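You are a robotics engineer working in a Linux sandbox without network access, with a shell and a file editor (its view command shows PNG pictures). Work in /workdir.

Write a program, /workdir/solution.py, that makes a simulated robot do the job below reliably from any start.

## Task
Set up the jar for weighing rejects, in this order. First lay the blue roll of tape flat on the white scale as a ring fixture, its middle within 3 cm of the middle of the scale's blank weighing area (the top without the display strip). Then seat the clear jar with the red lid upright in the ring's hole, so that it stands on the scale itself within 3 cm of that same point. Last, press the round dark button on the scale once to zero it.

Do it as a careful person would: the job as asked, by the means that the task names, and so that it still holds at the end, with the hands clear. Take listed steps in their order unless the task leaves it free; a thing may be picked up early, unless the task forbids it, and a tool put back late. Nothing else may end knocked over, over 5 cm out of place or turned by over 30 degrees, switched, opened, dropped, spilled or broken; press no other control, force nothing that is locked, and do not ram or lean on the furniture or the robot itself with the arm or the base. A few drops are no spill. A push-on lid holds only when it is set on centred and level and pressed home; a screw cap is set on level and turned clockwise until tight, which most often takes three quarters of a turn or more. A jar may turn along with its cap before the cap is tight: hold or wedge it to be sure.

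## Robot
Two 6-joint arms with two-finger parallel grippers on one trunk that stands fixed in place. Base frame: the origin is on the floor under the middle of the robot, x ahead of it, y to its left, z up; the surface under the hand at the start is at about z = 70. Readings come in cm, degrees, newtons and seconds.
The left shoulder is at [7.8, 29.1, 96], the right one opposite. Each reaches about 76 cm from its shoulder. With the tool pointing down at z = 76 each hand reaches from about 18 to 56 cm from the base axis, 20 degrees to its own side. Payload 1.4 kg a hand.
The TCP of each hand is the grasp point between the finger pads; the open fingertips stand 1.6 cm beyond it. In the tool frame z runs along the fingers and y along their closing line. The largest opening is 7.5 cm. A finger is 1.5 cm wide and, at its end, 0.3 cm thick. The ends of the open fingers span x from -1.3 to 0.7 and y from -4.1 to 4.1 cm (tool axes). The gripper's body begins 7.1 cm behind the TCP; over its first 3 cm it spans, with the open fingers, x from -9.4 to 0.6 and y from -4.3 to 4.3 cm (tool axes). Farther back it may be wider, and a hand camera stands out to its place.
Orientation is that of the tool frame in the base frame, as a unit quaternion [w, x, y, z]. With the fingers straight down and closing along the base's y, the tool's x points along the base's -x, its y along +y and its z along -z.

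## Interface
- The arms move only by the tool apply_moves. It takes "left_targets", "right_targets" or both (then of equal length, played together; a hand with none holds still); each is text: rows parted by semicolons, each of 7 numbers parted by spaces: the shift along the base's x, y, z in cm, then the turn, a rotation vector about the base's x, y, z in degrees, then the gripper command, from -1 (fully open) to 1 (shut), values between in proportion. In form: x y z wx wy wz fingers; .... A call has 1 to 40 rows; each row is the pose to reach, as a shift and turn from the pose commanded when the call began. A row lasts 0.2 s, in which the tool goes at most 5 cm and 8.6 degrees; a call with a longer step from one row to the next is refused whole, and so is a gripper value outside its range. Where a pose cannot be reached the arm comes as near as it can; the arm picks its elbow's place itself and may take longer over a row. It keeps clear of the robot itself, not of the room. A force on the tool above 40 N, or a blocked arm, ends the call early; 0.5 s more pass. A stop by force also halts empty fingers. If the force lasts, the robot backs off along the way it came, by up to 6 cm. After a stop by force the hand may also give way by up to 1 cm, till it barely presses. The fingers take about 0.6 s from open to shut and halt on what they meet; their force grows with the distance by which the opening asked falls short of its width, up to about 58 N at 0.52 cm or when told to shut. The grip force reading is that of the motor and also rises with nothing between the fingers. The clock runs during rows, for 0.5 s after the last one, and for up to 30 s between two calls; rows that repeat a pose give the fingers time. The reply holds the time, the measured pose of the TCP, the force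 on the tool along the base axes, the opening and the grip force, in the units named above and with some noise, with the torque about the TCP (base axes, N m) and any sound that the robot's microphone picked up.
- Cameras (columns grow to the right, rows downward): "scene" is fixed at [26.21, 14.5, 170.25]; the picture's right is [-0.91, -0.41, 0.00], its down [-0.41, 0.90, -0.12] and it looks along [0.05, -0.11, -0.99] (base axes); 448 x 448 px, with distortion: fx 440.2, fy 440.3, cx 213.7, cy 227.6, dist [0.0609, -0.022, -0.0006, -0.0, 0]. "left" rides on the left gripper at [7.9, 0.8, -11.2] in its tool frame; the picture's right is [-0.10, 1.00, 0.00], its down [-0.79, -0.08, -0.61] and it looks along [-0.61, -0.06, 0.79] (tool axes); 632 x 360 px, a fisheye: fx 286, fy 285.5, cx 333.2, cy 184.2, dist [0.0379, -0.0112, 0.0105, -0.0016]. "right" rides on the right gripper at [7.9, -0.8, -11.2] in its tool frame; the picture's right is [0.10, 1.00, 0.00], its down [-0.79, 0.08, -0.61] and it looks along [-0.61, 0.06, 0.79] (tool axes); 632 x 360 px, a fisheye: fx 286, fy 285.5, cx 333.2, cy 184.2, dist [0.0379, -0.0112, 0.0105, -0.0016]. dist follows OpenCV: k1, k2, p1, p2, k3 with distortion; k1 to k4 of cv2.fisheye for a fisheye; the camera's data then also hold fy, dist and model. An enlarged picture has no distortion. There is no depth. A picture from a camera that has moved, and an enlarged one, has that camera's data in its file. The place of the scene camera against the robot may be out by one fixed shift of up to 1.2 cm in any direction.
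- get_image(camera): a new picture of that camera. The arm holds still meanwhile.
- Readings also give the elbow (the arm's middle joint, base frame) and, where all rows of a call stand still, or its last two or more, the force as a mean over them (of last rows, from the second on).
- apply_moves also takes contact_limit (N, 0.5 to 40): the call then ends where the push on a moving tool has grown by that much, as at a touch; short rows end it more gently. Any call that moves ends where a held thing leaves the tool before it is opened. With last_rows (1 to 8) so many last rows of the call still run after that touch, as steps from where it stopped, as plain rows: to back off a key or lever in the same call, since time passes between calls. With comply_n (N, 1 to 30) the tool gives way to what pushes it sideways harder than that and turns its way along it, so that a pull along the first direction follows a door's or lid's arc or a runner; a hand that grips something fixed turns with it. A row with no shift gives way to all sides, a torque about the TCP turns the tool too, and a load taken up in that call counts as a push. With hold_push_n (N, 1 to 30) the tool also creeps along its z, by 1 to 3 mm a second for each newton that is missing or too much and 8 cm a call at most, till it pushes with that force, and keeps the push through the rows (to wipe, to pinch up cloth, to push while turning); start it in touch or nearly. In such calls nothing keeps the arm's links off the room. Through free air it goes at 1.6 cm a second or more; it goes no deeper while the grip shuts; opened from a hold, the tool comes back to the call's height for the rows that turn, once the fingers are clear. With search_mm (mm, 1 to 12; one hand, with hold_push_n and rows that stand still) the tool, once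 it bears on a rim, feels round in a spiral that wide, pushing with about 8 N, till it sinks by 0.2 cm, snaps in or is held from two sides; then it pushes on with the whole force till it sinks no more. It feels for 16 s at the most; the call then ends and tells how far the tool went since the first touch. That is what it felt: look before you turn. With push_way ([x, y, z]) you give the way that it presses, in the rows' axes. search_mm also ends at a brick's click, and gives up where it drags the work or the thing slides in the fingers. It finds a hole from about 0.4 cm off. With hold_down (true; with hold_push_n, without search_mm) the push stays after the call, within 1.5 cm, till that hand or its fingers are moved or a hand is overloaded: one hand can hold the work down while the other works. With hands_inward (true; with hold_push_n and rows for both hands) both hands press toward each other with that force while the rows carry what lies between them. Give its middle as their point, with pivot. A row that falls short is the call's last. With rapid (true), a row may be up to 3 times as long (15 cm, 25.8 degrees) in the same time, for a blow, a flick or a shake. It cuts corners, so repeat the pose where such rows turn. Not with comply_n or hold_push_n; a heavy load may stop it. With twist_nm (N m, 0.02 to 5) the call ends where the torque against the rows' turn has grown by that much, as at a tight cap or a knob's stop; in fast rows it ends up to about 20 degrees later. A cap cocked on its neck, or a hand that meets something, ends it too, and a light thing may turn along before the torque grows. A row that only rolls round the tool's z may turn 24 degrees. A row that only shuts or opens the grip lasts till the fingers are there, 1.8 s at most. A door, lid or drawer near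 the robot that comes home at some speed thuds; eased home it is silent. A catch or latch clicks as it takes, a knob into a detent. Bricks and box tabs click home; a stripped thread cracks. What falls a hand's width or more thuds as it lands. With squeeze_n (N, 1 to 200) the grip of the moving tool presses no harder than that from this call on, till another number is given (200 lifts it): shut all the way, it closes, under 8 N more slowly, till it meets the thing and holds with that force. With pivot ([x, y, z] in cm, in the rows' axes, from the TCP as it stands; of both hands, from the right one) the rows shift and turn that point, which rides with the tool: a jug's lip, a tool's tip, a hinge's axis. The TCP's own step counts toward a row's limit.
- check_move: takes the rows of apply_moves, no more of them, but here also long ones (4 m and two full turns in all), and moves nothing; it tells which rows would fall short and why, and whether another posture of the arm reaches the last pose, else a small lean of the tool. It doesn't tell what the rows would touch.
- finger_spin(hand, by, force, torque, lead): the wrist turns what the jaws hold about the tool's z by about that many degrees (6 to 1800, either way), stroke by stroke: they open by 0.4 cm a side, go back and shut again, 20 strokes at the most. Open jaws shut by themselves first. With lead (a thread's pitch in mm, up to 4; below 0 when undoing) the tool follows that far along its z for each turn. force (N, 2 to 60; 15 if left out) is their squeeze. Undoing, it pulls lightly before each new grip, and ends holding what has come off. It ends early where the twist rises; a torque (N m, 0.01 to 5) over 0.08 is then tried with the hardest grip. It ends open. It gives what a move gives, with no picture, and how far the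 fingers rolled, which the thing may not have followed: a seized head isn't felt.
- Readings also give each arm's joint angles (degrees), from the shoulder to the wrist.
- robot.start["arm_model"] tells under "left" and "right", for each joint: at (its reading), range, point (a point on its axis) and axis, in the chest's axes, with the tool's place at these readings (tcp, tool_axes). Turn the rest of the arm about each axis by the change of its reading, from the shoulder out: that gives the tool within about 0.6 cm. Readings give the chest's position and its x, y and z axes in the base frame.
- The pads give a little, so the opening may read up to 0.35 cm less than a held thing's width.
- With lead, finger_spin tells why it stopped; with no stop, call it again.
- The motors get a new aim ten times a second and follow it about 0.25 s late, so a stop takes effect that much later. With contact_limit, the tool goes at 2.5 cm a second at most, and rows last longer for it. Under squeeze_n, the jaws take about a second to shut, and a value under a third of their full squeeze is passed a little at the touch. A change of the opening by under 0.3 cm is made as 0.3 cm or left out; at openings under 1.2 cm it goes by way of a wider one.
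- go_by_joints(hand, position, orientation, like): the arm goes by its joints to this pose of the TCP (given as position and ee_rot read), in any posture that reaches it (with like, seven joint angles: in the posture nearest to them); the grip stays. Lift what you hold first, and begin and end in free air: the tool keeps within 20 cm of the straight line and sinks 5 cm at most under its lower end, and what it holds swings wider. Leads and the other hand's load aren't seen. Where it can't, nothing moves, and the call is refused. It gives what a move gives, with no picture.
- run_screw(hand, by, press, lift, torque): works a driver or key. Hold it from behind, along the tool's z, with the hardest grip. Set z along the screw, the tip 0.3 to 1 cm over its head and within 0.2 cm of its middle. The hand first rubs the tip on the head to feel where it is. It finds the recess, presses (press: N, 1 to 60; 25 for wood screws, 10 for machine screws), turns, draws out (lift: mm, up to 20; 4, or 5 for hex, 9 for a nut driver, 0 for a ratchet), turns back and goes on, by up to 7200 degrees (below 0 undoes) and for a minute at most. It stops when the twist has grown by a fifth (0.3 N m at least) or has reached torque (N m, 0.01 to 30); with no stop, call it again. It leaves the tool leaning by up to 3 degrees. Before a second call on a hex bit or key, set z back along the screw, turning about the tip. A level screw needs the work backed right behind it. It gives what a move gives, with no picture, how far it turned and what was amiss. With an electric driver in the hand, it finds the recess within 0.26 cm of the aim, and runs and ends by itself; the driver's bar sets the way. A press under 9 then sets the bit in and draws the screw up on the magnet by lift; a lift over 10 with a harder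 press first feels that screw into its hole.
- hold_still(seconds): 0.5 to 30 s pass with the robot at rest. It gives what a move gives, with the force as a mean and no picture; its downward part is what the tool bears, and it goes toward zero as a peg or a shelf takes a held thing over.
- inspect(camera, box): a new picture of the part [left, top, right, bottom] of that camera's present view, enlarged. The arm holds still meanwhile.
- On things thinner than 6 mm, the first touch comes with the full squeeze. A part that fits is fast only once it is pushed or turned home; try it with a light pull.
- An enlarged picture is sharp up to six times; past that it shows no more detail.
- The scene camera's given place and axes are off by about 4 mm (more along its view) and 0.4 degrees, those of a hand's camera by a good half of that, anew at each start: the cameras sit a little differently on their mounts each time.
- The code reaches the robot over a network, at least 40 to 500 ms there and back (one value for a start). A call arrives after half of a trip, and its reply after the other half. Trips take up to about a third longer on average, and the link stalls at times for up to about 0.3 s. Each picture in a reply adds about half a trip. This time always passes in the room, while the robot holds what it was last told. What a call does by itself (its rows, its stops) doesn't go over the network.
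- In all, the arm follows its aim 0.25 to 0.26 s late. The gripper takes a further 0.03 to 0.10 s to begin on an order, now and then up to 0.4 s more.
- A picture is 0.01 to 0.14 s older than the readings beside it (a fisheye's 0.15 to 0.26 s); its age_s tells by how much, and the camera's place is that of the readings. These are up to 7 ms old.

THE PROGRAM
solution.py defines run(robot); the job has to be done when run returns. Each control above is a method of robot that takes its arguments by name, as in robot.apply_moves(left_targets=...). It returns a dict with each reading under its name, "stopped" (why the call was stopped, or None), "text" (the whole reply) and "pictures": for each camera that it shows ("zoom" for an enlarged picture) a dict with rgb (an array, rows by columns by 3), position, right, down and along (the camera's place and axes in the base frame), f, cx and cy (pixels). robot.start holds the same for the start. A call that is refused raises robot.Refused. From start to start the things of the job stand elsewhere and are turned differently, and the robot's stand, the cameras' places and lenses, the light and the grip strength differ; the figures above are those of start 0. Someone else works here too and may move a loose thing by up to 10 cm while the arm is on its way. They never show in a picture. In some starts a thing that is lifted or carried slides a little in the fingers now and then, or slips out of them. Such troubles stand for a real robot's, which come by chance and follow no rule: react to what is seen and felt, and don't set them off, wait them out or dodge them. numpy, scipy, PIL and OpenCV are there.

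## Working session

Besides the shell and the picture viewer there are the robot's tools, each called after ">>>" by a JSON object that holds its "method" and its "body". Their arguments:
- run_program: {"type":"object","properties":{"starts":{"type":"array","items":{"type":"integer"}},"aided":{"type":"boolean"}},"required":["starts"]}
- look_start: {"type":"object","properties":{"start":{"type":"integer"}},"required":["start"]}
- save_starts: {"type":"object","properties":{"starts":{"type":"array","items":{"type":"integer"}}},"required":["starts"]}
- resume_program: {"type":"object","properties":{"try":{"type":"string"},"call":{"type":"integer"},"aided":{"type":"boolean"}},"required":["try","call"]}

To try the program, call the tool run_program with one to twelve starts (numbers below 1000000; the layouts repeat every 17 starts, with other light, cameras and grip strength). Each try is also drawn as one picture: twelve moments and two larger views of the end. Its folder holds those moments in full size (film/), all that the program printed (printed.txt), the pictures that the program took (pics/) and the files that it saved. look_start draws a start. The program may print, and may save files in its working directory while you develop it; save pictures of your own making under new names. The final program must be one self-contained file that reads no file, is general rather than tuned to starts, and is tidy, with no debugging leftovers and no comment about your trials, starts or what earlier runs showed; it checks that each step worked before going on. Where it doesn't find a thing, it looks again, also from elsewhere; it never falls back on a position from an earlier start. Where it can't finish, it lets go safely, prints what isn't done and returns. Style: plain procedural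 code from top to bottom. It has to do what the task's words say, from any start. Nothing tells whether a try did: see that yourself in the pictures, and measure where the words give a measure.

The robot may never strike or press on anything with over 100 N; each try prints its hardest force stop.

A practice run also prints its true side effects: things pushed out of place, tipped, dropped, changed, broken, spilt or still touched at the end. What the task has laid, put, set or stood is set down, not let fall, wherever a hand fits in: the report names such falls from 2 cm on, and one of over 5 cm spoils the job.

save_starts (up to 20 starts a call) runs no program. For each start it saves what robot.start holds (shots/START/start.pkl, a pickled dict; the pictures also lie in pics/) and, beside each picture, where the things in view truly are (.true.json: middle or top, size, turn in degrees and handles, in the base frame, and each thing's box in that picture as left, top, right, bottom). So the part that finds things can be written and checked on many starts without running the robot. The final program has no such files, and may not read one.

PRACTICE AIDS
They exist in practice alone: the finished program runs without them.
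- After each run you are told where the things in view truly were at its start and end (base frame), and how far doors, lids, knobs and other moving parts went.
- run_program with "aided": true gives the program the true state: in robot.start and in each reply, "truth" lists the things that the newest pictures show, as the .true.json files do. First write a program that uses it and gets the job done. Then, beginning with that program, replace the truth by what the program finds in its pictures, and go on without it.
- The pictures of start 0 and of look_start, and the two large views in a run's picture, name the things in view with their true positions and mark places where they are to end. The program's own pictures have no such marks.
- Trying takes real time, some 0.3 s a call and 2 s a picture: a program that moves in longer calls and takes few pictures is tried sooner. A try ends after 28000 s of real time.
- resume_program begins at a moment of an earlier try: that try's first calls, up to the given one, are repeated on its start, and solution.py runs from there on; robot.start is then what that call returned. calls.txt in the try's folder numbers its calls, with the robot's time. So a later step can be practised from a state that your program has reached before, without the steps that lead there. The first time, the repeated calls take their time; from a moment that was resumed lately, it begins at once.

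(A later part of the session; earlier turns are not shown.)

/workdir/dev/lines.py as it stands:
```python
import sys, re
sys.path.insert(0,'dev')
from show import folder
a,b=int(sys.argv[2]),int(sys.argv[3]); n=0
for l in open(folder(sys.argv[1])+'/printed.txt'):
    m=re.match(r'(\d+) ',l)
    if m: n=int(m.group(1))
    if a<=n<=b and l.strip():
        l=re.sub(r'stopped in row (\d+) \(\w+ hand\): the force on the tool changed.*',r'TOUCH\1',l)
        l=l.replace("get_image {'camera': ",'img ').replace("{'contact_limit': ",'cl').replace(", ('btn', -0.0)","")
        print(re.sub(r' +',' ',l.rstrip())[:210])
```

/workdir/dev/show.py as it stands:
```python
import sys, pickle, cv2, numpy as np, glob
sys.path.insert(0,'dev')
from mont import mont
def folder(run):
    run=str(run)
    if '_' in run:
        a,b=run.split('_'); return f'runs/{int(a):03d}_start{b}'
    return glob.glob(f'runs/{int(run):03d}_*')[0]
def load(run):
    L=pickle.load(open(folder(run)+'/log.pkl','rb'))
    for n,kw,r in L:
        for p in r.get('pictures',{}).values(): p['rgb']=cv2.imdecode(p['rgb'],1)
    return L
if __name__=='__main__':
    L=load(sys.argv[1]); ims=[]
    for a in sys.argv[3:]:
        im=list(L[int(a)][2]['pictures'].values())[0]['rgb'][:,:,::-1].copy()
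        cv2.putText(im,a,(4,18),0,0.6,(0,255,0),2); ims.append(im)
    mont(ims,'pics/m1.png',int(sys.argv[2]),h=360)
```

```bash
cd /workdir && python dev/summ.py 30 | cut -c1-800; python dev/lines.py 30_64 112 221 | grep -v -e '\* lying' -e 'plan jar'| sed -e "s/{'scale[^)]*)[^)]*), /{/" -e 's/F \[[^]]*\] //' | cut -c1-170 | head -120
```

```text
030_start60 147 calls 167s 0.4@73.0 0.5@76.2 d0.1 MISPLACED jar [-6, 12.0, -1.5]Done. 77 let  jar [ 0.  -0.2 -1.1] tilt 1 | 134 click
030_start61 157 calls 183s 0.1@73.0 0.2@76.2 d0.1 MISPLACED jar [-6, 12.0, -1.5]Done. 8 MOVED tape [ 0.3 -0.5  0.1] tilt 0 | 9 MOVED tape [ 2.7 -4.3 -0.1] tilt 0 | 10 MOVED tape [ 1.9 -3.3  0. ] tilt 0 | 144 click
030_start62 152 calls 176s 0.2@73.0 0.1@76.2 d0.1 MISPLACED jar [-6, 12.0, -1.5]Done. 10 MOVED tape [-6.1 -3.8  0.1] tilt 0 | 11 MOVED tape [-1.8 -1.2 -0.1] tilt 0 | 28 held tape tilt 4 | 139 click
030_start64 221 calls 265s 1.5@73.0 0.9@76.7 d0.8 MISPLACED jar [-16.2, 3, -1.5]Stopped, as too many moves have failed. Not done: seating the jar in the ring, zeroing the scale. 76 held  jar tilt 18 | 79 let  jar [ 0.  -0.6  0. ] tilt 16 | 132 held  jar tilt 15 | 136 held  jar tilt 17 | 154 MOVED tape [ 0.8 -0.4  0. ] tilt 0 | 154 held  jar tilt 19 | 155 held  jar tilt 22
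030_start66 146 calls 179s 0.2@73.0 0.5@76.2 d0.6 MISPLACED jar [-3, 10.8, -1.3]Done. 77 held  jar tilt 26 | 96 held  jar tilt 26 | 133 click
030_start67 149 calls 187s 0.3@73.0 0.2@76.2 d0.1 MISPLACED jar [-5, 11.5, -1.5]Done. 8 MOVED tape [ 5.5 -2.4  0. ] tilt 0 | 9 MOVED tape [ 2.1 -0.9  0. ] tilt 0 | 81 held  jar tilt 12 | 84 let  jar [ 1.  -0.6 -0.4] tilt 0 | 136 click
112 img 'scene'} [('tape', [42.0, 7.3, 73.0], 0), (' jar', [25.0, 10.5, 74.9], 16)]
 * scene {'ring': (([42.73, 7.33, 72.66]), 0, 1.0), 'jar': (([24.62, 10.51, 70.86]), 0, 0.55)}
113 img 'left'} [('tape', [42.0, 7.3, 73.0], 0), (' jar', [25.0, 10.5, 74.9], 16)]
 * weak [('jar', ([23.8, 11. , 70. ]), 0.44)]
 * leaning [26.18 10.54 70.99] 16 5 0.66 0.58
 * left [2.84 2.95 0. ] {'ring': (([42.02, 7.1 , 71.45]), 0, 0.92), 'jar': (([26.18, 10.54, 70.99]), 16, 0)}
114 img 'right'} [('tape', [42.0, 7.3, 73.0], 0), (' jar', [25.0, 10.5, 74.9], 16)]
 * weak [('jar', ([26.5, 9.2, 70. ]), 0.14)]
 * leaning [28.5 9.79 70.84] 16 2 0.22 0.58
 * right [-2.55 -1.66 0. ] {'ring': (([44.16, 6.65, 71.52]), 0, 0.76)}
115 t134.4 r 19 by [ -5.34 37.64 -5.32 19. -14.11 102.85 -1. ] -> [25.96 5.4 89.24] op 7.5 0.0
116 img 'right'} [('tape', [42.0, 7.3, 73.0], 0), (' jar', [25.0, 10.5, 74.9], 16)]
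 * weak [('jar', ([23.2, 11. , 70. ]), 0.42)]
 * leaning [25.98 10.78 70.65] 16 3 0.47 0.58
 * right [-2.6 -1.78 0. ] {'ring': (([41.48, 6.71, 71.73]), 0, 0.45)}
117 t136.5 r 4 by [-1.26 4.83 -4.28 0.14 0.34 0.21 -1. ] -> [24.46 10.14 85.27] op 7.5 0.0
118 img 'right'} [('tape', [42.0, 7.3, 73.0], 0), (' jar', [25.0, 10.5, 74.9], 16)]
 * weak [('jar', ([23.2, 11. , 70. ]), 0.39)]
 * leaning [25.69 10.61 70.67] 15 3 0.4 0.58
 * right [-2.6 -1.78 0. ] {}
119 t141.3 r 19 by [ 6.54 -42.14 9.73 -20.74 14.83 -102.78 -1. ] -> [ 31.17 -31.75 94.44] op 7.5 0.1
120 img 'scene'} [('tape', [42.0, 7.3, 73.0], 0), (' jar', [25.0, 10.5, 74.9], 16)]
 * scene {'ring': (([42.73, 7.34, 72.65]), 0, 0.99), 'jar': (([24.62, 10.51, 70.85]), 0, 0.55)}
121 img 'left'} [('tape', [42.0, 7.3, 73.0], 0), (' jar', [25.0, 10.5, 74.9], 16)]
 * weak [('jar', ([23.8, 10.4, 70. ]), 0.47)]
 * leaning [26.16 10.41 71. ] 16 5 0.68 0.58
 * left [2.65 2.91 0. ] {'ring': (([42.04, 7.09, 71.59]), 0, 0.92), 'jar': (([26.16, 10.41, 71. ]), 16, 0)}
122 img 'right'} [('tape', [42.0, 7.3, 73.0], 0), (' jar', [25.0, 10.5, 74.9], 16)]
 * weak [('jar', ([26.5, 9.8, 70. ]), 0.26)]
 * leaning [28.68 10.24 70.96] 17 1 0.16 0.58
 * right [-2.42 -1.74 0. ] {'ring': (([44.21, 6.58, 71.54]), 0, 0.72)}
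123 t145.6 l 9 by [ -6.55 -21.67 -4.66 0.25 1.9 -14.37 -1. ] -> [24.28 10.53 90.09] op 7.49 0.1
124 img 'left'} [('tape', [42.0, 7.3, 73.0], 0), (' jar', [25.0, 10.5, 74.9], 16)]
 * left [3.43 2.92 0. ] {'ring': (([41.45, 6.28, 71.81]), 0, 0.84), 'jar': (([23.44, 9.66, 70.01]), 0, 0.7)}
125 t147.4 l 4 by [-1.13 -0.79 -5.88 -0.26 0.04 -0.75 -1. ] -> [23.57 9.7 84.36] op 7.49 0.0
126 img 'left'} [('tape', [42.0, 7.3, 73.0], 0), (' jar', [25.0, 10.5, 74.9], 16)]
 * left [3.5 2.96 0. ] {'ring': (([41.26, 6.15, 72.05]), 0, 0.82), 'jar': (([23.38, 9.56, 70.25]), 0, 0.83)}
127 t148.8 l 2 by [-0.48 -0.06 -1.81 0.19 0.51 0.04 -1. ] -> [22.97 9.7 82.59] op 7.49 0.1
128 img 'left'} [('tape', [42.0, 7.3, 73.0], 0), (' jar', [25.0, 10.5, 74.9], 16)]
 * weak [('scale', ([39.5, 5.5, 70. ]), 0.25)]
 * left [3.66 2.93 0. ] {'ring': (([41.25, 6.12, 72.11]), 0, 0.56), 'jar': (([23.39, 9.53, 70.31]), 0, 0.7)}
129 t150.4 l 2 by [ 0.13 -0.1 -0.98 -0.18 0.22 0.05 -1. ] -> [23.1 9.54 81.6 ] op 7.49 0.1
130 t152.4 l 7 by [-0. 0.06 -3.44 -0.18 0.22 -0.06 -1. ] -> [23.03 9.51 78.14] op 7.49 0.1
131 t154.1 l 6 by [ 0.07 0.09 -2.83 0.16 0.18 0.18 -1. ] -> [22.9 9.66 75.64] op 7.49 0.0
 * before grip [-0.2 0.06 0.33]
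132 t156.7 l 4 by [ 0. 0. 0. 0. 0. 0. -0.52] {'squeeze_n': 15} -> [22.96 9.59 75.57] op 6.33 15.7
133 img 'left'} [('tape', [42.0, 7.3, 73.0], 0), (' jar', [24.9, 10.3, 74.9], 15)]
 * held jar 5.6637979190787
134 t158.7 l 6 by [ 0. 0. 4.35 0. 0. 0. -0.52] -> [22.73 9.94 79.4 ] op 6.33 15.2
135 img 'left'} [('tape', [42.0, 7.3, 73.0], 0), (' jar', [24.6, 10.6, 78.6], 15)]
 * held jar 5.6137979190786895
136 t160.8 l 7 by [ 5.08 -0.86 1.44 -0.82 -1.52 -3.69 -0.52] -> [27.99 8.61 81.28] op 6.33 15.7
137 img 'left'} [('tape', [42.0, 7.3, 73.0], 0), (' jar', [29.7, 9.0, 80.6], 17)]
 * held jar 4.863797919078692
138 t163.0 l 7 by [ 4.67 -0.04 1.84 0.97 0.13 -3.79 -0.52] -> [32.71 8.7 83.13] op 6.33 15.5
139 img 'left'} [('tape', [42.0, 7.3, 73.0], 0), (' jar', [34.3, 8.9, 82.5], 15)]
 * held jar 5.6637979190787
140 t165.0 l 6 by [ 4.8 -0.64 -0.01 0.08 -0.88 -3.88 -0.52] -> [37.39 8.06 83.18] op 6.33 16.1
141 img 'left'} [('tape', [42.0, 7.3, 73.0], 0), (' jar', [38.8, 8.1, 82.6], 16)]
 * held jar 5.763797919078689
142 t167.0 l 6 by [ 4.97 -0.51 0.04 0.32 -0.05 -3.79 -0.52] -> [42.53 7.33 83.29] op 6.33 15.6
143 img 'left'} [('tape', [42.0, 7.3, 73.0], 0), (' jar', [43.9, 7.2, 82.7], 15)]
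 * held jar 5.713797919078689
144 img 'left'} [('tape', [42.0, 7.3, 73.0], 0), (' jar', [43.9, 7.2, 82.7], 15)]
 * held jar 5.713797919078689
 * left [3.28 3.19 0. ] {'ring': (([41.61, 6.82, 71.81]), 0, 0.51)}
145 t168.5 l 2 by [-1.29 -0.3 -1.47 -0.11 -0.64 0.13 -0.52] -> [41.17 7.51 80.79] op 6.33 15.5
146 t169.5 l 2 by [ 0.07 -0.48 1.03 -0.57 -1.47 0.16 -0.52] -> [41.25 6.83 82.09] op 6.33 15.4
147 img 'left'} [('tape', [42.0, 7.3, 73.0], 0), (' jar', [42.6, 7.0, 81.4], 16)]
 * held jar 5.813797919078678
 * left [3.09 3.19 0. ] {'ring': (([41.58, 6.58, 71.85]), 0, 0.51)}
148 t170.8 l 2 by [-0.04 -0.04 -1.03 0.19 0.29 -0.15 -0.52] -> [41.36 6.73 81.82] op 6.33 15.9
149 t171.8 l 2 by [-0.15 0.06 -0.76 0.45 0.82 -0.14 -0.52] -> [41.22 6.81 81.26] op 6.33 15.7
150 t173.0 l 3 by [-0.01 -0.02 -0.9 0.08 0.33 0.1 -0.52] -> [41.3 6.75 80.34] op 6.33 15.8
151 t174.2 l 3 by [-0.09 0.04 -0.61 0.22 0.41 -0.02 -0.52] -> [41.19 6.82 79.75] op 6.33 16.0
152 t175.4 l 3 by [ 0.02 -0.03 -0.64 -0.01 -0.01 -0. -0.52] -> [41.28 6.77 79.17] op 6.33 15.9
153 t176.7 l 3 by [-0.07 0.02 -0.69 0.02 0.1 -0.01 -0.52] -> [41.2 6.79 78.61] op 6.33 15.9
154 t177.9 l 3 by [ 0.01 -0. -0.75 -0.21 -0.31 0.01 -0.52] -> [41.13 6.83 77.97] op 6.33 16.1
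 * down [-0.08 0.04 0.31]
155 t178.9 l 2 by [ 0. 0. -0.6 0. 0. 0. -0.52] -> [41.14 6.8 77.38] op 6.33 15.2
156 t179.9 l 2 by [ 0. 0. -0.6 0. 0. 0. -0.52] -> [41.16 6.78 77.22] op 6.33 14.9
157 t181.5 l 4 by [ 0. 0. 0. 0. 0. 0. -1.] -> [41.32 6.67 76.9 ] op 7.5 0.0
158 t182.7 l 3 by [ 0. 0. 2. 0. 0. 0. -1.] -> [40.6 7.18 77.19] op 7.5 0.0
159 t184.5 l 6 by [ 0. 0. 8.81 0. 0. 0. -1. ] -> [40.74 7.05 85.96] op 7.5 0.1
160 t186.9 l 9 by [-9.74 24.95 9.04 -0.42 -2.49 30.11 -1. ] -> [31.27 31.43 95.74] op 7.5 0.1
161 img 'scene'} [('tape', [43.3, 6.7, 73.0], 0), (' jar', [42.7, 7.2, 76.7], 23)]
 * scene {'ring': (([44.07, 6.66, 72.58]), 0, 0.92), 'jar': (([42.19, 8.03, 72.58]), 0, 1.0)}
162 img 'left'} [('tape', [43.3, 6.7, 73.0], 0), (' jar', [42.7, 7.2, 76.7], 23)]
 * left [2.86 3.23 0. ] {'ring': (([43.13, 6.38, 71.46]), 0, 0.54), 'jar': (([44.05, 5.66, 72.42]), 24, 1.0)}
163 img 'right'} [('tape', [43.3, 6.7, 73.0], 0), (' jar', [42.7, 7.2, 76.7], 23)]
 * right [-2.4 -1.64 0. ] {'ring': (([45.61, 6.13, 71.57]), 0, 0.3), 'jar': (([47.06, 7.68, 71.31]), 20, 0.72)}
164 t191.0 l 10 by [ 10.66 -23.25 -4.16 0.02 1.25 -29.81 -1. ] -> [41.91 8.63 91.86] op 7.5 0.0
165 img 'left'} [('tape', [43.3, 6.7, 73.0], 0), (' jar', [42.7, 7.2, 76.7], 23)]
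 * left [3.32 2.92 0. ] {'ring': (([42.79, 6.05, 71.75]), 0, 0.92), 'jar': (([42.16, 6.41, 71.9 ]), 11, 1.0)}
166 t192.9 l 4 by [-2.04 -0.41 -6.06 -6.34 -6.9 -0.09 -1. ] -> [39.86 8.18 85.28] op 7.5 0.0
167 img 'left'} [('tape', [43.3, 6.7, 73.0], 0), (' jar', [42.7, 7.2, 76.7], 23)]
 * left [3.23 3.17 0. ] {'ring': (([42.9 , 5.81, 71.98]), 0, 0.53), 'jar': (([43.99, 5.38, 72.8 ]), 24, 1.0)}
168 t194.7 l 4 by [ -0.29 -0.06 -1.33 -7.09 -13.04 1.53 -1. ] -> [39.5 8. 84.08] op 7.5 0.1
169 img 'left'} [('tape', [43.3, 6.7, 73.0], 0), (' jar', [42.7, 7.2, 76.7], 23)]
 * weak [('scale', ([40.5, 6. , 70. ]), 0.19), ('jar', ([42.7, 6.2, 71.8]), 0)]
 * weak [('scale', ([40.5, 6. , 70. ]), 0.19)]
 * left [3.01 3.58 0. ] {'ring': (([42.86, 5.87, 72.35]), 0, 0.52)}
170 t197.5 l 8 by [-8.5 24. 10.92 7.97 21.38 28.68 -1. ] -> [31.03 32.1 94.75] op 7.5 0.0
171 img 'scene'} [('tape', [43.3, 6.7, 73.0], 0), (' jar', [42.7, 7.2, 76.7], 23)]
 * scene {'ring': (([44.06, 6.66, 72.58]), 0, 0.92), 'jar': (([42.18, 8.03, 72.58]), 0, 1.0)}
172 img 'left'} [('tape', [43.3, 6.7, 73.0], 0), (' jar', [42.7, 7.2, 76.7], 23)]
 * weak [('jar', ([41.2, 8. , 71.8]), 0)]
 * left [2.82 3.32 0. ] {'ring': (([43.2 , 6.52, 71.45]), 0, 0.55)}
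173 img 'right'} [('tape', [43.3, 6.7, 73.0], 0), (' jar', [42.7, 7.2, 76.7], 23)]
 * right [-2.4 -1.59 0. ] {'ring': (([45.56, 6.12, 71.58]), 0, 0.3), 'jar': (([47.1 , 7.61, 71.36]), 20, 0.75)}
174 t202.6 r 14 by [ 7.32 36.23 -3.87 7.21 -18.73 43.54 -1. ] -> [38.27 4.47 91.22] op 7.5 0.0
175 img 'right'} [('tape', [43.3, 6.7, 73.0], 0), (' jar', [42.7, 7.2, 76.7], 23)]
 * right [-2.56 -0.92 0. ] {'ring': (([43.05, 6.47, 71.78]), 0, 0.35), 'jar': (([44.19, 6.98, 72.24]), 20, 1.0)}
176 t204.7 r 5 by [ 1.09 3.87 -5.8 -6.3 -19.84 0.5 -1. ] -> [39.54 8.59 85.64] op 7.5 0.0
177 img 'right'} [('tape', [43.3, 6.7, 73.0], 0), (' jar', [42.7, 7.2, 76.7], 23)]
 * weak [('scale', ([40.5, 8. , 70. ]), 0.16), ('ring', ([43. , 6.5, 71.8]), 0.08)]
 * weak [('scale', ([40.5, 8. , 70. ]), 0.16), ('jar', ([41.5, 8. , 71.8]), 0.17)]
 * weak [('scale', ([40.5, 8. , 70. ]), 0.16)]
 * right [-2.56 -0.92 0. ] {'jar': (([47.78, 9.82, 73.68]), 47, 0)}
178 t208.4 r 12 by [ -8.54 -40.59 9.36 5.82 34.62 -45.8 -1. ] -> [ 31.04 -32.36 94.27] op 7.5 0.0
```

```bash
cd /workdir && cat dev/vis.py dev/act.py dev/wrap.py > solution.py && python -c "import solution"
```

```text
(no output)
```

>>> {"method": "run_program", "body": {"starts": [68,69,70,71,72,73,74,75,76,77,78,79], "aided": true}}

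```text
start 68: the program ran to its end; ended at 154 s after 120 calls; force stops 0; side effects: none; picture: runs/031_start68/film.png
truly, at the start (base frame, cm): masking tape middle [35.5, -23.3, 71.2], turned 160.0 degrees; kitchen scale pan top [46.8, 2.0, 71.8], turned -90.0 degrees; reject jar middle [45.7, 36.7, 74.4], turned -119.0 degrees; kitchen scale tare button middle [36.4, -3.5, 71.9], slid to -0.0 (shut 0.0, open 0.2); jar lid middle [45.7, 36.7, 78.4], turned -119.0 degrees; kitchen scale middle [45.0, 2.0, 70.9], turned -90.0 degrees; rubber stamp middle [63.0, 22.0, 73.4], turned -95.0 degrees; desk lamp middle [67.5, 31.6, 92.8], turned 20.0 degrees
truly, at the end (base frame, cm): masking tape middle [46.8, 2.3, 73.0], turned -136.0 degrees; kitchen scale pan top [46.8, 2.0, 71.8], turned -90.0 degrees; reject jar middle [46.9, 2.2, 76.2], turned -164.0 degrees; kitchen scale tare button middle [36.4, -3.5, 71.9], slid to -0.0 (shut 0.0, open 0.2); jar lid middle [46.9, 2.2, 80.2], turned -164.0 degrees; desk lamp middle [67.5, 31.6, 92.8], turned 20.0 degrees; rubber stamp middle [63.0, 22.0, 73.4], turned -95.0 degrees; kitchen scale middle [45.0, 2.0, 70.9], turned -90.0 degrees; green parts tray middle [66.5, -31.0, 71.7], turned 84.0 degrees
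truly, parts that move: kitchen scale tare button slides from 0 (shut) to 2 (open) mm: -0 at the start, -0 to 2 on the way, -0 at the end; desk lamp switch slides from 0 (shut) to 2 (open) mm: -0 at the start, -0 to -0 on the way, -0 at the end; cord lock button slides from 0 (shut) to 3 (open) mm: -0 at the start, -0 to -0 on the way, -0 at the end

start 69: the program ran to its end; ended at 161 s after 138 calls; force stops 0; side effects: none; picture: runs/031_start69/film.png
truly, at the start (base frame, cm): masking tape middle [42.9, -37.7, 71.2], turned -173.0 degrees; kitchen scale pan top [41.8, -3.0, 71.8], turned -90.0 degrees; reject jar middle [33.0, 11.0, 74.4], turned -62.0 degrees; kitchen scale tare button middle [31.4, -8.5, 71.9], slid to -0.0 (shut 0.0, open 0.2); jar lid middle [33.0, 11.0, 78.4], turned -62.0 degrees; kitchen scale middle [40.0, -3.0, 70.9], turned -90.0 degrees; rubber stamp middle [58.0, 17.0, 73.4], turned -95.0 degrees; desk lamp middle [62.5, 26.6, 92.8], turned 20.0 degrees
truly, at the end (base frame, cm): masking tape middle [41.7, -2.8, 73.0], turned -127.0 degrees; kitchen scale pan top [41.8, -3.0, 71.8], turned -90.0 degrees; reject jar middle [41.6, -3.0, 76.2], turned -82.0 degrees; kitchen scale tare button middle [31.4, -8.5, 71.9], slid to -0.0 (shut 0.0, open 0.2); desk lamp middle [62.5, 26.6, 92.8], turned 20.0 degrees; jar lid middle [41.6, -3.0, 80.2], turned -82.0 degrees; kitchen scale middle [40.0, -3.0, 70.9], turned -90.0 degrees; rubber stamp middle [58.0, 17.0, 73.4], turned -95.0 degrees; green parts tray middle [61.5, -36.0, 71.7], turned 84.0 degrees; desk lamp switch middle [64.4, 34.9, 72.2], slid to -0.0 (shut 0.0, open 0.2); white parts tray middle [60.5, -55.0, 71.5], turned 93.0 degrees
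truly, parts that move: kitchen scale tare button slides from 0 (shut) to 2 (open) mm: -0 at the start, -0 to 1.5 on the way, -0 at the end; desk lamp switch slides from 0 (shut) to 2 (open) mm: -0 at the start, -0 to -0 on the way, -0 at the end; cord lock button slides from 0 (shut) to 3 (open) mm: -0 at the start, -0 to -0 on the way, -0 at the end

start 70: the program ran to its end; ended at 124 s after 108 calls; force stops 0; side effects: none; picture: runs/031_start70/film.png
truly, at the start (base frame, cm): masking tape middle [33.0, -21.9, 71.2], turned 0.0 degrees; kitchen scale pan top [41.8, 2.0, 71.8], turned -90.0 degrees; reject jar middle [32.8, 30.2, 74.4], turned -146.0 degrees; kitchen scale tare button middle [31.4, -3.5, 71.9], slid to -0.0 (shut 0.0, open 0.2); jar lid middle [32.8, 30.2, 78.4], turned -146.0 degrees; kitchen scale middle [40.0, 2.0, 70.9], turned -90.0 degrees; rubber stamp middle [58.0, 22.0, 73.4], turned -95.0 degrees; desk lamp middle [62.5, 31.6, 92.8], turned 20.0 degrees
truly, at the end (base frame, cm): masking tape middle [41.7, 2.4, 73.0], turned 19.0 degrees; kitchen scale pan top [41.8, 2.0, 71.8], turned -90.0 degrees; reject jar middle [41.7, 2.4, 76.2], turned 169.0 degrees; kitchen scale tare button middle [31.4, -3.5, 71.9], slid to -0.0 (shut 0.0, open 0.2); desk lamp middle [62.5, 31.6, 92.8], turned 20.0 degrees; jar lid middle [41.7, 2.4, 80.2], turned 169.0 degrees; rubber stamp middle [58.0, 22.0, 73.4], turned -95.0 degrees; green parts tray middle [61.5, -31.0, 71.7], turned 84.0 degrees; kitchen scale middle [40.0, 2.0, 70.9], turned -90.0 degrees; desk lamp switch middle [64.4, 39.9, 72.2], slid to -0.0 (shut 0.0, open 0.2); white parts tray middle [60.5, -50.0, 71.5], turned 93.0 degrees
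truly, parts that move: kitchen scale tare button slides from 0 (shut) to 2 (open) mm: -0 at the start, -0 to 2 on the way, -0 at the end; desk lamp switch slides from 0 (shut) to 2 (open) mm: -0 at the start, -0 to -0 on the way, -0 at the end; cord lock button slides from 0 (shut) to 3 (open) mm: -0 at the start, -0 to -0 on the way, -0 at the end

start 71: the program ran to its end; ended at 115 s after 109 calls; force stops 0; side effects: none; picture: runs/031_start71/film.png
truly, at the start (base frame, cm): masking tape middle [47.1, -19.7, 71.2], turned -45.0 degrees; kitchen scale pan top [46.8, 7.0, 71.8], turned -90.0 degrees; reject jar middle [44.1, 29.4, 74.4], turned 178.0 degrees; kitchen scale tare button middle [36.4, 1.5, 71.9], slid to -0.0 (shut 0.0, open 0.2); jar lid middle [44.1, 29.4, 78.4], turned 178.0 degrees; kitchen scale middle [45.0, 7.0, 70.9], turned -90.0 degrees; white parts tray middle [65.5, -45.0, 71.5], turned 93.0 degrees
truly, at the end (base frame, cm): masking tape middle [47.2, 7.4, 73.0], turned -19.0 degrees; kitchen scale pan top [46.8, 7.0, 71.8], turned -90.0 degrees; reject jar middle [47.2, 7.5, 76.2], turned 144.0 degrees; kitchen scale tare button middle [36.4, 1.5, 71.9], slid to -0.0 (shut 0.0, open 0.2); jar lid middle [47.2, 7.5, 80.2], turned 144.0 degrees; kitchen scale middle [45.0, 7.0, 70.9], turned -90.0 degrees; desk lamp middle [67.5, 36.6, 92.8], turned 20.0 degrees; rubber stamp middle [63.0, 27.0, 73.4], turned -95.0 degrees; green parts tray middle [66.5, -26.0, 71.7], turned 84.0 degrees; white parts tray middle [65.5, -45.0, 71.5], turned 93.0 degrees
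truly, parts that move: kitchen scale tare button slides from 0 (shut) to 2 (open) mm: -0 at the start, -0 to 2 on the way, -0 at the end; cord lock button slides from 0 (shut) to 3 (open) mm: -0 at the start, -0 to -0 on the way, -0 at the end; desk lamp switch slides from 0 (shut) to 2 (open) mm: -0 at the start, -0 to -0 on the way, -0 at the end

start 72: the program ran to its end; ended at 126 s after 113 calls; force stops 0; side effects: none; picture: runs/031_start72/film.png
truly, at the start (base frame, cm): masking tape middle [35.0, -25.9, 71.2], turned 148.0 degrees; kitchen scale pan top [46.8, 2.0, 71.8], turned -90.0 degrees; reject jar middle [33.3, 26.7, 74.4], turned -70.0 degrees; kitchen scale tare button middle [36.4, -3.5, 71.9], slid to -0.0 (shut 0.0, open 0.2); jar lid middle [33.3, 26.7, 78.4], turned -70.0 degrees; kitchen scale middle [45.0, 2.0, 70.9], turned -90.0 degrees; rubber stamp middle [63.0, 22.0, 73.4], turned -95.0 degrees; desk lamp middle [67.5, 31.6, 92.8], turned 20.0 degrees
truly, at the end (base frame, cm): masking tape middle [46.8, 2.2, 73.0], turned 164.0 degrees; kitchen scale pan top [46.8, 2.0, 71.8], turned -90.0 degrees; reject jar middle [46.9, 1.9, 76.2], turned -101.0 degrees; kitchen scale tare button middle [36.4, -3.5, 71.9], slid to -0.0 (shut 0.0, open 0.2); jar lid middle [46.9, 1.9, 80.2], turned -101.0 degrees; desk lamp middle [67.5, 31.6, 92.8], turned 20.0 degrees; rubber stamp middle [63.0, 22.0, 73.4], turned -95.0 degrees; kitchen scale middle [45.0, 2.0, 70.9], turned -90.0 degrees; green parts tray middle [66.5, -31.0, 71.7], turned 84.0 degrees
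truly, parts that move: kitchen scale tare button slides from 0 (shut) to 2 (open) mm: -0 at the start, -0 to 2 on the way, -0 at the end; cord lock button slides from 0 (shut) to 3 (open) mm: -0 at the start, -0 to -0 on the way, -0 at the end; desk lamp switch slides from 0 (shut) to 2 (open) mm: -0 at the start, -0 to -0 on the way, -0 at the end

start 73: the program ran to its end; ended at 135 s after 119 calls; force stops 0; side effects: none; picture: runs/031_start73/film.png
truly, at the start (base frame, cm): masking tape middle [34.3, -31.6, 71.2], turned 151.0 degrees; kitchen scale pan top [46.8, 2.0, 71.8], turned -90.0 degrees; reject jar middle [30.7, 25.3, 74.4], turned 100.0 degrees; kitchen scale tare button middle [36.4, -3.5, 71.9], slid to -0.0 (shut 0.0, open 0.2); jar lid middle [30.7, 25.3, 78.4], turned 100.0 degrees; kitchen scale middle [45.0, 2.0, 70.9], turned -90.0 degrees; green parts tray middle [66.5, -31.0, 71.7], turned 84.0 degrees; cord lock button middle [75.1, -16.2, 70.8], slid to -0.0 (shut 0.0, open 0.3); finished cord lock middle [75.8, -19.9, 70.8], turned -167.0 degrees; cord lock button middle [76.0, -20.5, 70.8], slid to -0.0 (shut 0.0, open 0.3); finished cord lock middle [75.7, -16.0, 70.8], turned 109.0 degrees; white parts tray middle [65.5, -50.0, 71.5], turned 93.0 degrees; finished cord lock middle [75.9, -12.2, 70.8], turned -132.0 degrees; cord lock button middle [76.3, -12.7, 70.8], slid to -0.0 (shut 0.0, open 0.3); rubber stamp middle [63.0, 22.0, 73.4], turned -95.0 degrees; blue parts tray middle [78.0, -16.0, 71.7], turned 94.0 degrees
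truly, at the end (base frame, cm): masking tape middle [46.7, 2.2, 73.0], turned 165.0 degrees; kitchen scale pan top [46.8, 2.0, 71.8], turned -90.0 degrees; reject jar middle [46.7, 2.0, 76.2], turned 24.0 degrees; kitchen scale tare button middle [36.4, -3.5, 71.9], slid to -0.0 (shut 0.0, open 0.2); jar lid middle [46.7, 2.0, 80.2], turned 24.0 degrees; desk lamp middle [67.5, 31.6, 92.8], turned 20.0 degrees; rubber stamp middle [63.0, 22.0, 73.4], turned -95.0 degrees; kitchen scale middle [45.0, 2.0, 70.9], turned -90.0 degrees; green parts tray middle [66.5, -31.0, 71.7], turned 84.0 degrees
truly, parts that move: kitchen scale tare button slides from 0 (shut) to 2 (open) mm: -0 at the start, -0 to 2 on the way, -0 at the end; cord lock button slides from 0 (shut) to 3 (open) mm: -0 at the start, -0 to -0 on the way, -0 at the end; desk lamp switch slides from 0 (shut) to 2 (open) mm: -0 at the start, -0 to -0 on the way, -0 at the end

start 74: the program ran to its end; ended at 124 s after 104 calls; force stops 0; side effects: none; picture: runs/031_start74/film.png
truly, at the start (base frame, cm): masking tape middle [36.8, -25.7, 71.2], turned -102.0 degrees; kitchen scale pan top [41.8, 2.0, 71.8], turned -90.0 degrees; reject jar middle [34.8, 17.0, 74.4], turned 143.0 degrees; kitchen scale tare button middle [31.4, -3.5, 71.9], slid to -0.0 (shut 0.0, open 0.2); jar lid middle [34.8, 17.0, 78.4], turned 143.0 degrees; kitchen scale middle [40.0, 2.0, 70.9], turned -90.0 degrees; white parts tray middle [60.5, -50.0, 71.5], turned 93.0 degrees; rubber stamp middle [58.0, 22.0, 73.4], turned -95.0 degrees
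truly, at the end (base frame, cm): masking tape middle [42.0, 2.3, 73.0], turned -75.0 degrees; kitchen scale pan top [41.8, 2.0, 71.8], turned -90.0 degrees; reject jar middle [42.0, 2.3, 76.2], turned 127.0 degrees; kitchen scale tare button middle [31.4, -3.5, 71.9], slid to -0.0 (shut 0.0, open 0.2); desk lamp middle [62.5, 31.6, 92.8], turned 20.0 degrees; jar lid middle [42.0, 2.3, 80.2], turned 127.0 degrees; rubber stamp middle [58.0, 22.0, 73.4], turned -95.0 degrees; green parts tray middle [61.5, -31.0, 71.7], turned 84.0 degrees; kitchen scale middle [40.0, 2.0, 70.9], turned -90.0 degrees; desk lamp switch middle [64.4, 40.0, 72.2], slid to -0.0 (shut 0.0, open 0.2); white parts tray middle [60.5, -50.0, 71.5], turned 93.0 degrees
truly, parts that move: kitchen scale tare button slides from 0 (shut) to 2 (open) mm: -0 at the start, -0 to 2 on the way, -0 at the end; desk lamp switch slides from 0 (shut) to 2 (open) mm: -0 at the start, -0 to -0 on the way, -0 at the end; cord lock button slides from 0 (shut) to 3 (open) mm: -0 at the start, -0 to -0 on the way, -0 at the end

start 75: the program ran to its end; ended at 100 s after 102 calls; force stops 0; side effects: none; picture: runs/031_start75/film.png
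truly, at the start (base frame, cm): masking tape middle [32.3, -19.2, 71.2], turned -111.0 degrees; kitchen scale pan top [41.8, 2.0, 71.8], turned -90.0 degrees; reject jar middle [39.7, 16.5, 74.4], turned 105.0 degrees; kitchen scale tare button middle [31.4, -3.5, 71.9], slid to -0.0 (shut 0.0, open 0.2); jar lid middle [39.7, 16.5, 78.4], turned 105.0 degrees; kitchen scale middle [40.0, 2.0, 70.9], turned -90.0 degrees; rubber stamp middle [58.0, 22.0, 73.4], turned -95.0 degrees; green parts tray middle [61.5, -31.0, 71.7], turned 84.0 degrees; desk lamp middle [62.5, 31.6, 92.8], turned 20.0 degrees; finished cord lock middle [70.7, -16.0, 70.8], turned 109.0 degrees; finished cord lock middle [70.9, -12.2, 70.8], turned -132.0 degrees; cord lock button middle [71.3, -12.7, 70.8], slid to -0.0 (shut 0.0, open 0.3); blue parts tray middle [73.0, -16.0, 71.7], turned 94.0 degrees
truly, at the end (base frame, cm): masking tape middle [42.1, 2.3, 73.0], turned -100.0 degrees; kitchen scale pan top [41.8, 2.0, 71.8], turned -90.0 degrees; reject jar middle [42.1, 2.1, 76.2], turned 90.0 degrees; kitchen scale tare button middle [31.4, -3.5, 71.9], slid to -0.0 (shut 0.0, open 0.2); desk lamp middle [62.5, 31.6, 92.8], turned 20.0 degrees; jar lid middle [42.1, 2.1, 80.2], turned 90.0 degrees; rubber stamp middle [58.0, 22.0, 73.4], turned -95.0 degrees; green parts tray middle [61.5, -31.0, 71.7], turned 84.0 degrees; kitchen scale middle [40.0, 2.0, 70.9], turned -90.0 degrees; desk lamp switch middle [64.4, 39.9, 72.2], slid to -0.0 (shut 0.0, open 0.2); white parts tray middle [60.5, -50.0, 71.5], turned 93.0 degrees
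truly, parts that move: kitchen scale tare button slides from 0 (shut) to 2 (open) mm: -0 at the start, -0 to 2 on the way, -0 at the end; cord lock button slides from 0 (shut) to 3 (open) mm: -0 at the start, -0 to -0 on the way, -0 at the end; desk lamp switch slides from 0 (shut) to 2 (open) mm: -0 at the start, -0 to -0 on the way, -0 at the end

start 76: the program ran to its end; ended at 110 s after 106 calls; force stops 0; side effects: none; picture: runs/031_start76/film.png
truly, at the start (base frame, cm): masking tape middle [35.4, -17.0, 71.2], turned -87.0 degrees; kitchen scale pan top [41.8, 7.0, 71.8], turned -90.0 degrees; reject jar middle [36.7, 26.2, 74.4], turned -6.0 degrees; kitchen scale tare button middle [31.4, 1.5, 71.9], slid to -0.0 (shut 0.0, open 0.2); jar lid middle [36.7, 26.2, 78.4], turned -6.0 degrees; kitchen scale middle [40.0, 7.0, 70.9], turned -90.0 degrees; green parts tray middle [61.5, -26.0, 71.7], turned 84.0 degrees; rubber stamp middle [58.0, 27.0, 73.4], turned -95.0 degrees; desk lamp middle [62.5, 36.6, 92.8], turned 20.0 degrees
truly, at the end (base frame, cm): masking tape middle [42.1, 7.5, 73.0], turned -58.0 degrees; kitchen scale pan top [41.8, 7.0, 71.8], turned -90.0 degrees; reject jar middle [42.0, 7.3, 76.2], turned -36.0 degrees; kitchen scale tare button middle [31.4, 1.5, 71.9], slid to -0.0 (shut 0.0, open 0.2); jar lid middle [42.0, 7.3, 80.2], turned -36.0 degrees; desk lamp middle [62.5, 36.6, 92.8], turned 20.0 degrees; kitchen scale middle [40.0, 7.0, 70.9], turned -90.0 degrees; rubber stamp middle [58.0, 27.0, 73.4], turned -95.0 degrees; green parts tray middle [61.5, -26.0, 71.7], turned 84.0 degrees; white parts tray middle [60.5, -45.0, 71.5], turned 93.0 degrees; desk lamp switch middle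 [64.4, 45.0, 72.2], slid to -0.0 (shut 0.0, open 0.2)
truly, parts that move: kitchen scale tare button slides from 0 (shut) to 2 (open) mm: -0 at the start, -0 to 2 on the way, -0 at the end; desk lamp switch slides from 0 (shut) to 2 (open) mm: -0 at the start, -0 to -0 on the way, -0 at the end; cord lock button slides from 0 (shut) to 3 (open) mm: -0 at the start, -0 to -0 on the way, -0 at the end

start 77: the program ran to its end; ended at 125 s after 114 calls; force stops 0; side effects: none; picture: runs/031_start77/film.png
truly, at the start (base frame, cm): masking tape middle [35.1, -26.8, 71.2], turned -96.0 degrees; kitchen scale pan top [46.8, 7.0, 71.8], turned -90.0 degrees; reject jar middle [34.8, 36.5, 74.4], turned -115.0 degrees; kitchen scale tare button middle [36.4, 1.5, 71.9], slid to -0.0 (shut 0.0, open 0.2); jar lid middle [34.8, 36.5, 78.4], turned -115.0 degrees; kitchen scale middle [45.0, 7.0, 70.9], turned -90.0 degrees; rubber stamp middle [63.0, 27.0, 73.4], turned -95.0 degrees
truly, at the end (base frame, cm): masking tape middle [46.8, 7.2, 73.0], turned -68.0 degrees; kitchen scale pan top [46.8, 7.0, 71.8], turned -90.0 degrees; reject jar middle [47.3, 7.2, 76.2], turned -161.0 degrees; kitchen scale tare button middle [36.4, 1.5, 71.9], slid to -0.0 (shut 0.0, open 0.2); jar lid middle [47.3, 7.2, 80.2], turned -161.0 degrees; kitchen scale middle [45.0, 7.0, 70.9], turned -90.0 degrees; desk lamp middle [67.5, 36.6, 92.8], turned 20.0 degrees; rubber stamp middle [63.0, 27.0, 73.4], turned -95.0 degrees; green parts tray middle [66.5, -26.0, 71.7], turned 84.0 degrees; white parts tray middle [65.5, -45.0, 71.5], turned 93.0 degrees
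truly, parts that move: kitchen scale tare button slides from 0 (shut) to 2 (open) mm: -0 at the start, -0 to 2 on the way, -0 at the end; cord lock button slides from 0 (shut) to 3 (open) mm: -0 at the start, -0 to -0 on the way, -0 at the end; desk lamp switch slides from 0 (shut) to 2 (open) mm: -0 at the start, -0 to -0 on the way, -0 at the end

start 78: the program ran to its end; ended at 104 s after 105 calls; force stops 0; side effects: none; picture: runs/031_start78/film.png
truly, at the start (base frame, cm): masking tape middle [37.1, -16.9, 71.2], turned 134.0 degrees; kitchen scale pan top [46.8, 2.0, 71.8], turned -90.0 degrees; reject jar middle [40.7, 31.6, 74.4], turned -15.0 degrees; kitchen scale tare button middle [36.4, -3.5, 71.9], slid to -0.0 (shut 0.0, open 0.2); jar lid middle [40.7, 31.6, 78.4], turned -15.0 degrees; kitchen scale middle [45.0, 2.0, 70.9], turned -90.0 degrees; rubber stamp middle [63.0, 22.0, 73.4], turned -95.0 degrees; desk lamp middle [67.5, 31.6, 92.8], turned 20.0 degrees; green parts tray middle [66.5, -31.0, 71.7], turned 84.0 degrees; cord lock button middle [75.1, -16.2, 70.8], slid to -0.0 (shut 0.0, open 0.3); finished cord lock middle [75.9, -12.2, 70.8], turned -132.0 degrees; finished cord lock middle [75.7, -16.0, 70.8], turned 109.0 degrees; finished cord lock middle [75.8, -19.9, 70.8], turned -167.0 degrees; blue parts tray middle [78.0, -16.0, 71.7], turned 94.0 degrees
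truly, at the end (base frame, cm): masking tape middle [46.9, 2.2, 73.0], turned 179.0 degrees; kitchen scale pan top [46.8, 2.0, 71.8], turned -90.0 degrees; reject jar middle [46.9, 1.9, 76.2], turned -46.0 degrees; kitchen scale tare button middle [36.4, -3.5, 71.9], slid to -0.0 (shut 0.0, open 0.2); jar lid middle [46.9, 1.9, 80.2], turned -46.0 degrees; desk lamp middle [67.5, 31.6, 92.8], turned 20.0 degrees; rubber stamp middle [63.0, 22.0, 73.4], turned -95.0 degrees; kitchen scale middle [45.0, 2.0, 70.9], turned -90.0 degrees; green parts tray middle [66.5, -31.0, 71.7], turned 84.0 degrees
truly, parts that move: kitchen scale tare button slides from 0 (shut) to 2 (open) mm: -0 at the start, -0 to 2 on the way, -0 at the end; cord lock button slides from 0 (shut) to 3 (open) mm: -0 at the start, -0 to -0 on the way, -0 at the end; desk lamp switch slides from 0 (shut) to 2 (open) mm: -0 at the start, -0 to -0 on the way, -0 at the end

start 79: the program ran to its end; ended at 108 s after 108 calls; force stops 0; side effects: none; picture: runs/031_start79/film.png
truly, at the start (base frame, cm): masking tape middle [39.1, -35.3, 71.2], turned -3.0 degrees; kitchen scale pan top [36.8, -3.0, 71.8], turned -90.0 degrees; reject jar middle [35.2, 15.1, 74.4], turned 133.0 degrees; kitchen scale tare button middle [26.4, -8.5, 71.9], slid to -0.0 (shut 0.0, open 0.2); jar lid middle [35.2, 15.1, 78.4], turned 133.0 degrees; kitchen scale middle [35.0, -3.0, 70.9], turned -90.0 degrees; green parts tray middle [56.5, -36.0, 71.7], turned 84.0 degrees; rubber stamp middle [53.0, 17.0, 73.4], turned -95.0 degrees; cord lock button middle [65.1, -21.2, 70.8], slid to -0.0 (shut 0.0, open 0.3); finished cord lock middle [65.7, -21.0, 70.8], turned 109.0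 degrees; finished cord lock middle [65.9, -17.2, 70.8], turned -132.0 degrees; finished cord lock middle [65.8, -24.9, 70.8], turned -167.0 degrees; cord lock button middle [66.0, -25.5, 70.8], slid to -0.0 (shut 0.0, open 0.3); cord lock button middle [66.3, -17.7, 70.8], slid to -0.0 (shut 0.0, open 0.3); blue parts tray middle [68.0, -21.0, 71.7], turned 94.0 degrees; desk lamp middle [57.5, 26.6, 92.8], turned 20.0 degrees
truly, at the end (base frame, cm): masking tape middle [36.9, -2.6, 73.0], turned 43.0 degrees; kitchen scale pan top [36.8, -3.0, 71.8], turned -90.0 degrees; reject jar middle [37.0, -2.8, 76.2], turned 118.0 degrees; kitchen scale tare button middle [26.4, -8.5, 71.9], slid to -0.0 (shut 0.0, open 0.2); desk lamp middle [57.5, 26.6, 92.8], turned 20.0 degrees; jar lid middle [37.0, -2.8, 80.2], turned 118.0 degrees; rubber stamp middle [53.0, 17.0, 73.4], turned -95.0 degrees; green parts tray middle [56.5, -36.0, 71.7], turned 84.0 degrees; desk lamp switch middle [59.4, 34.9, 72.2], slid to -0.0 (shut 0.0, open 0.2); kitchen scale middle [35.0, -3.0, 70.9], turned -90.0 degrees; white parts tray middle [55.5, -55.0, 71.5], turned 93.0 degrees; finished cord lock middle [65.8, -24.9, 70.8], turned -167.0 degrees; cord lock button middle [66.0, -25.5, 70.8], slid to -0.0 (shut 0.0, open 0.3); cord lock button middle [65.1, -21.2, 70.8], slid to -0.0 (shut 0.0, open 0.3); finished cord lock middle [65.7, -21.0, 70.8], turned 109.0 degrees
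truly, parts that move: kitchen scale tare button slides from 0 (shut) to 2 (open) mm: -0 at the start, -0 to 2 on the way, -0 at the end; cord lock button slides from 0 (shut) to 3 (open) mm: -0 at the start, -0 to -0 on the way, -0 at the end; desk lamp switch slides from 0 (shut) to 2 (open) mm: -0 at the start, -0 to -0 on the way, -0 at the end
```

```bash
cd /workdir && python dev/summ.py 31 | cut -c1-400; python dev/lines.py 31_69 120 134 | grep -v "'scene'" | sed -e "s/\[('tape.*//" | cut -c1-170
```

```text
031_start68 121 calls 149s 0.3@73.0 0.2@76.2 d0.1 Done. 8 MOVED tape [ 3.  -5.3  0.1] tilt 0 | 47 let tape [ 0.1  0.  -0.5] tilt 0 | 108 click
031_start69 139 calls 158s 0.2@73.0 0.2@76.2 d0.2 Done. 126 click
031_start70 109 calls 120s 0.4@73.0 0.4@76.2 d0.0 Done. 96 click
031_start71 110 calls 113s 0.6@73.0 0.6@76.2 d0.1 Done. 97 click
031_start72 114 calls 122s 0.2@73.0 0.1@76.2 d0.3 Done. 101 click
031_start73 120 calls 132s 0.2@73.0 0.1@76.2 d0.2 Done. 107 click
031_start74 105 calls 120s 0.4@73.0 0.4@76.2 d0.0 Done. 92 click
031_start75 103 calls 98s 0.4@73.0 0.3@76.2 d0.2 Done. 39 let tape [-0.1  0.  -0.6] tilt 0 | 90 click
031_start76 107 calls 107s 0.6@73.0 0.4@76.2 d0.2 Done. 94 click
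031_start77 115 calls 122s 0.2@73.0 0.5@76.2 d0.5 Done. 20 held tape tilt 5 | 102 click
031_start78 106 calls 102s 0.2@73.0 0.1@76.2 d0.3 Done. 93 click
031_start79 109 calls 106s 0.4@73.0 0.3@76.2 d0.2 Done. 96 click
120 t143.8 l 2 by [-0.11 0. -2.79 0.18 0.35 0.68 1. ] -> [30.44 -8.86 75.48] F [-3.6, 7.7, 1.3] op 0.0 0.1
121 img 'left'} 
 * left [2.5 1.28 0. ] {'scale': (([38.91, -2.98, 70.12]), 3.4, 0.62), 'ring': (([40.67, -2.67, 71.92]), 0, 0.51)}
122 t145.3 l 2 by [ 0.21 -0.12 -0.67 -0.63 -0.56 0.35 1. ] -> [30.84 -9.4 75.2 ] F [-0.1, -0.2, 0.8] op 0.0 0.0
123 t146.4 l 2 by [-0.19 0.42 -0.05 0.68 0.41 -0.2 1. ] -> [30.44 -8.77 74.64] F [1.7, -2.7, -0.3] op 0.0 0.1
124 t147.5 l 2 by [ 0.21 -0.21 -0.05 -0.52 -0.11 -0.07 1. ] -> [30.47 -8.79 74.65] F [-3.6, 5.8, 1.6] op 0.0 0.1
125 t148.5 l 2 by [ 0.18 -0.19 -0.05 -0.42 -0.17 -0.07 1. ] -> [30.66 -9.02 74.65] F [-2.8, 5.0, 1.1] op 0.0 0.0
126 t150.3 l 5 by [-0.01 0.04 -1.83 0.3 -0.04 -0.19 1. ] -> [30.78 -9.35 73.74] F [-3.5, 6.1, 4.3] op 0.0 0.1 [('heard', 'click')]
 * press [ 0.13 -0.37 -0.08]
127 t151.3 l 2 by [ 0. 0. -0.6 0. 0. 0. 1. ] -> [30.77 -9.35 73.66] F [-1.6, 1.7, 5.6] op 0.0 0.1
128 t153.4 l 6 by [-0.12 0.37 12.15 0.47 0.27 -0.09 1. ] -> [30.13 -8.23 83.09] F [-3.7, 5.9, -1.8] op 0.0 0.0
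129 t154.6 l 3 by [0. 0. 2.91 0. 0. 0. 1. ] -> [30.26 -8.27 86.01] F [-2.6, 4.2, -2.3] op 0.0 0.0
130 t157.7 l 12 by [ 0.74 40.27 8.99 -0.77 -1.85 56.4 -1. ] -> [30.84 31.63 95.69] F [0.2, 0.3, -1.5] op 7.51 0.0
 * scene {'scale': (([39.9 , -2.78, 70.08]), 0.0, 0.93), 'ring': (([41.59, -2.56, 71.88]), 0, 0.89), 'jar': (([41.48, -2.8 , 71.88]), 0, 0.9)}
132 img 'left'} 
 * left [2.16 1.03 0. ] {'scale': (([42.18, -2.74, 69.61]), 3.7, 0.75), 'ring': (([43.98, -2.45, 71.41]), 0, 0.55), 'jar': (([44.5 , -3.72, 71.08]), 6, 1.0)}
133 img 'right'} 
 * right [ 0.23 -1.8 0. ] {'scale': (([40.42, -3.29, 69.75]), -0.7, 0.84), 'ring': (([42.22, -3. , 71.55]), 0, 0.51), 'jar': (([42.52, -2.5 , 71.32]), 5, 1.0)}
```

```bash
cd /workdir && grep -H display runs/031_*/printed.txt | cut -c1-100; grep -h '\* press' runs/031_*/printed.txt | tr '\n' ' ' | cut -c1-900; python - <<'EOF'
import glob
from PIL import Image, ImageDraw
fs=sorted(glob.glob('/workdir/runs/031_*/pics/*zoom.png'))
m=Image.new('RGB',(200*6,200*2))
for i,f in enumerate(fs):
    im=Image.open(f).convert('RGB').resize((200,200)); ImageDraw.Draw(im).text((3,3),f.split('/')[3][4:],fill=(255,0,0)); m.paste(im,((i%6)*200,(i//6)*200))
m.save('/workdir/pics/m1.png')
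EOF
```

```text
runs/031_start68/printed.txt:   * display 2.9000000000000004 0.5817025
runs/031_start69/printed.txt:   * display 2.85 0.33721787
runs/031_start70/printed.txt:   * display 2.85 0.4214641
runs/031_start71/printed.txt:   * display 2.85 0.36270994
runs/031_start72/printed.txt:   * display 2.8000000000000003 0.50624794
runs/031_start73/printed.txt:   * display 2.85 0.53821343
runs/031_start74/printed.txt:   * display 2.85 0.46433792
runs/031_start75/printed.txt:   * display 2.85 0.5710218
runs/031_start76/printed.txt:   * display 2.9000000000000004 0.15596783
runs/031_start77/printed.txt:   * display 2.85 0.5052151
runs/031_start78/printed.txt:   * display 2.85 0.5686866
runs/031_start79/printed.txt:   * display 2.1 0.61749876
   * press [-0.05 -0.01 -0.12]    * press [ 0.13 -0.37 -0.08]    * press [-0.01 -0.05 -0.1 ]    * press [-0.01  0.03 -0.12]    * press [ 0.01  0.04 -0.03]    * press [ 0.    0.02 -0.19]    * press [ 0.03 -0.01 -0.22]    * press [ 0.13 -0.1  -0.21]    * press [-0.15  0.24 -0.07]    * press [ 0.02 -0.01 -0.19]    * press [ 0.07 -0.02 -0.21]    * press [-0.02  0.04 -0.25]    * press [-0.07 -0.03 -0.25] 
```

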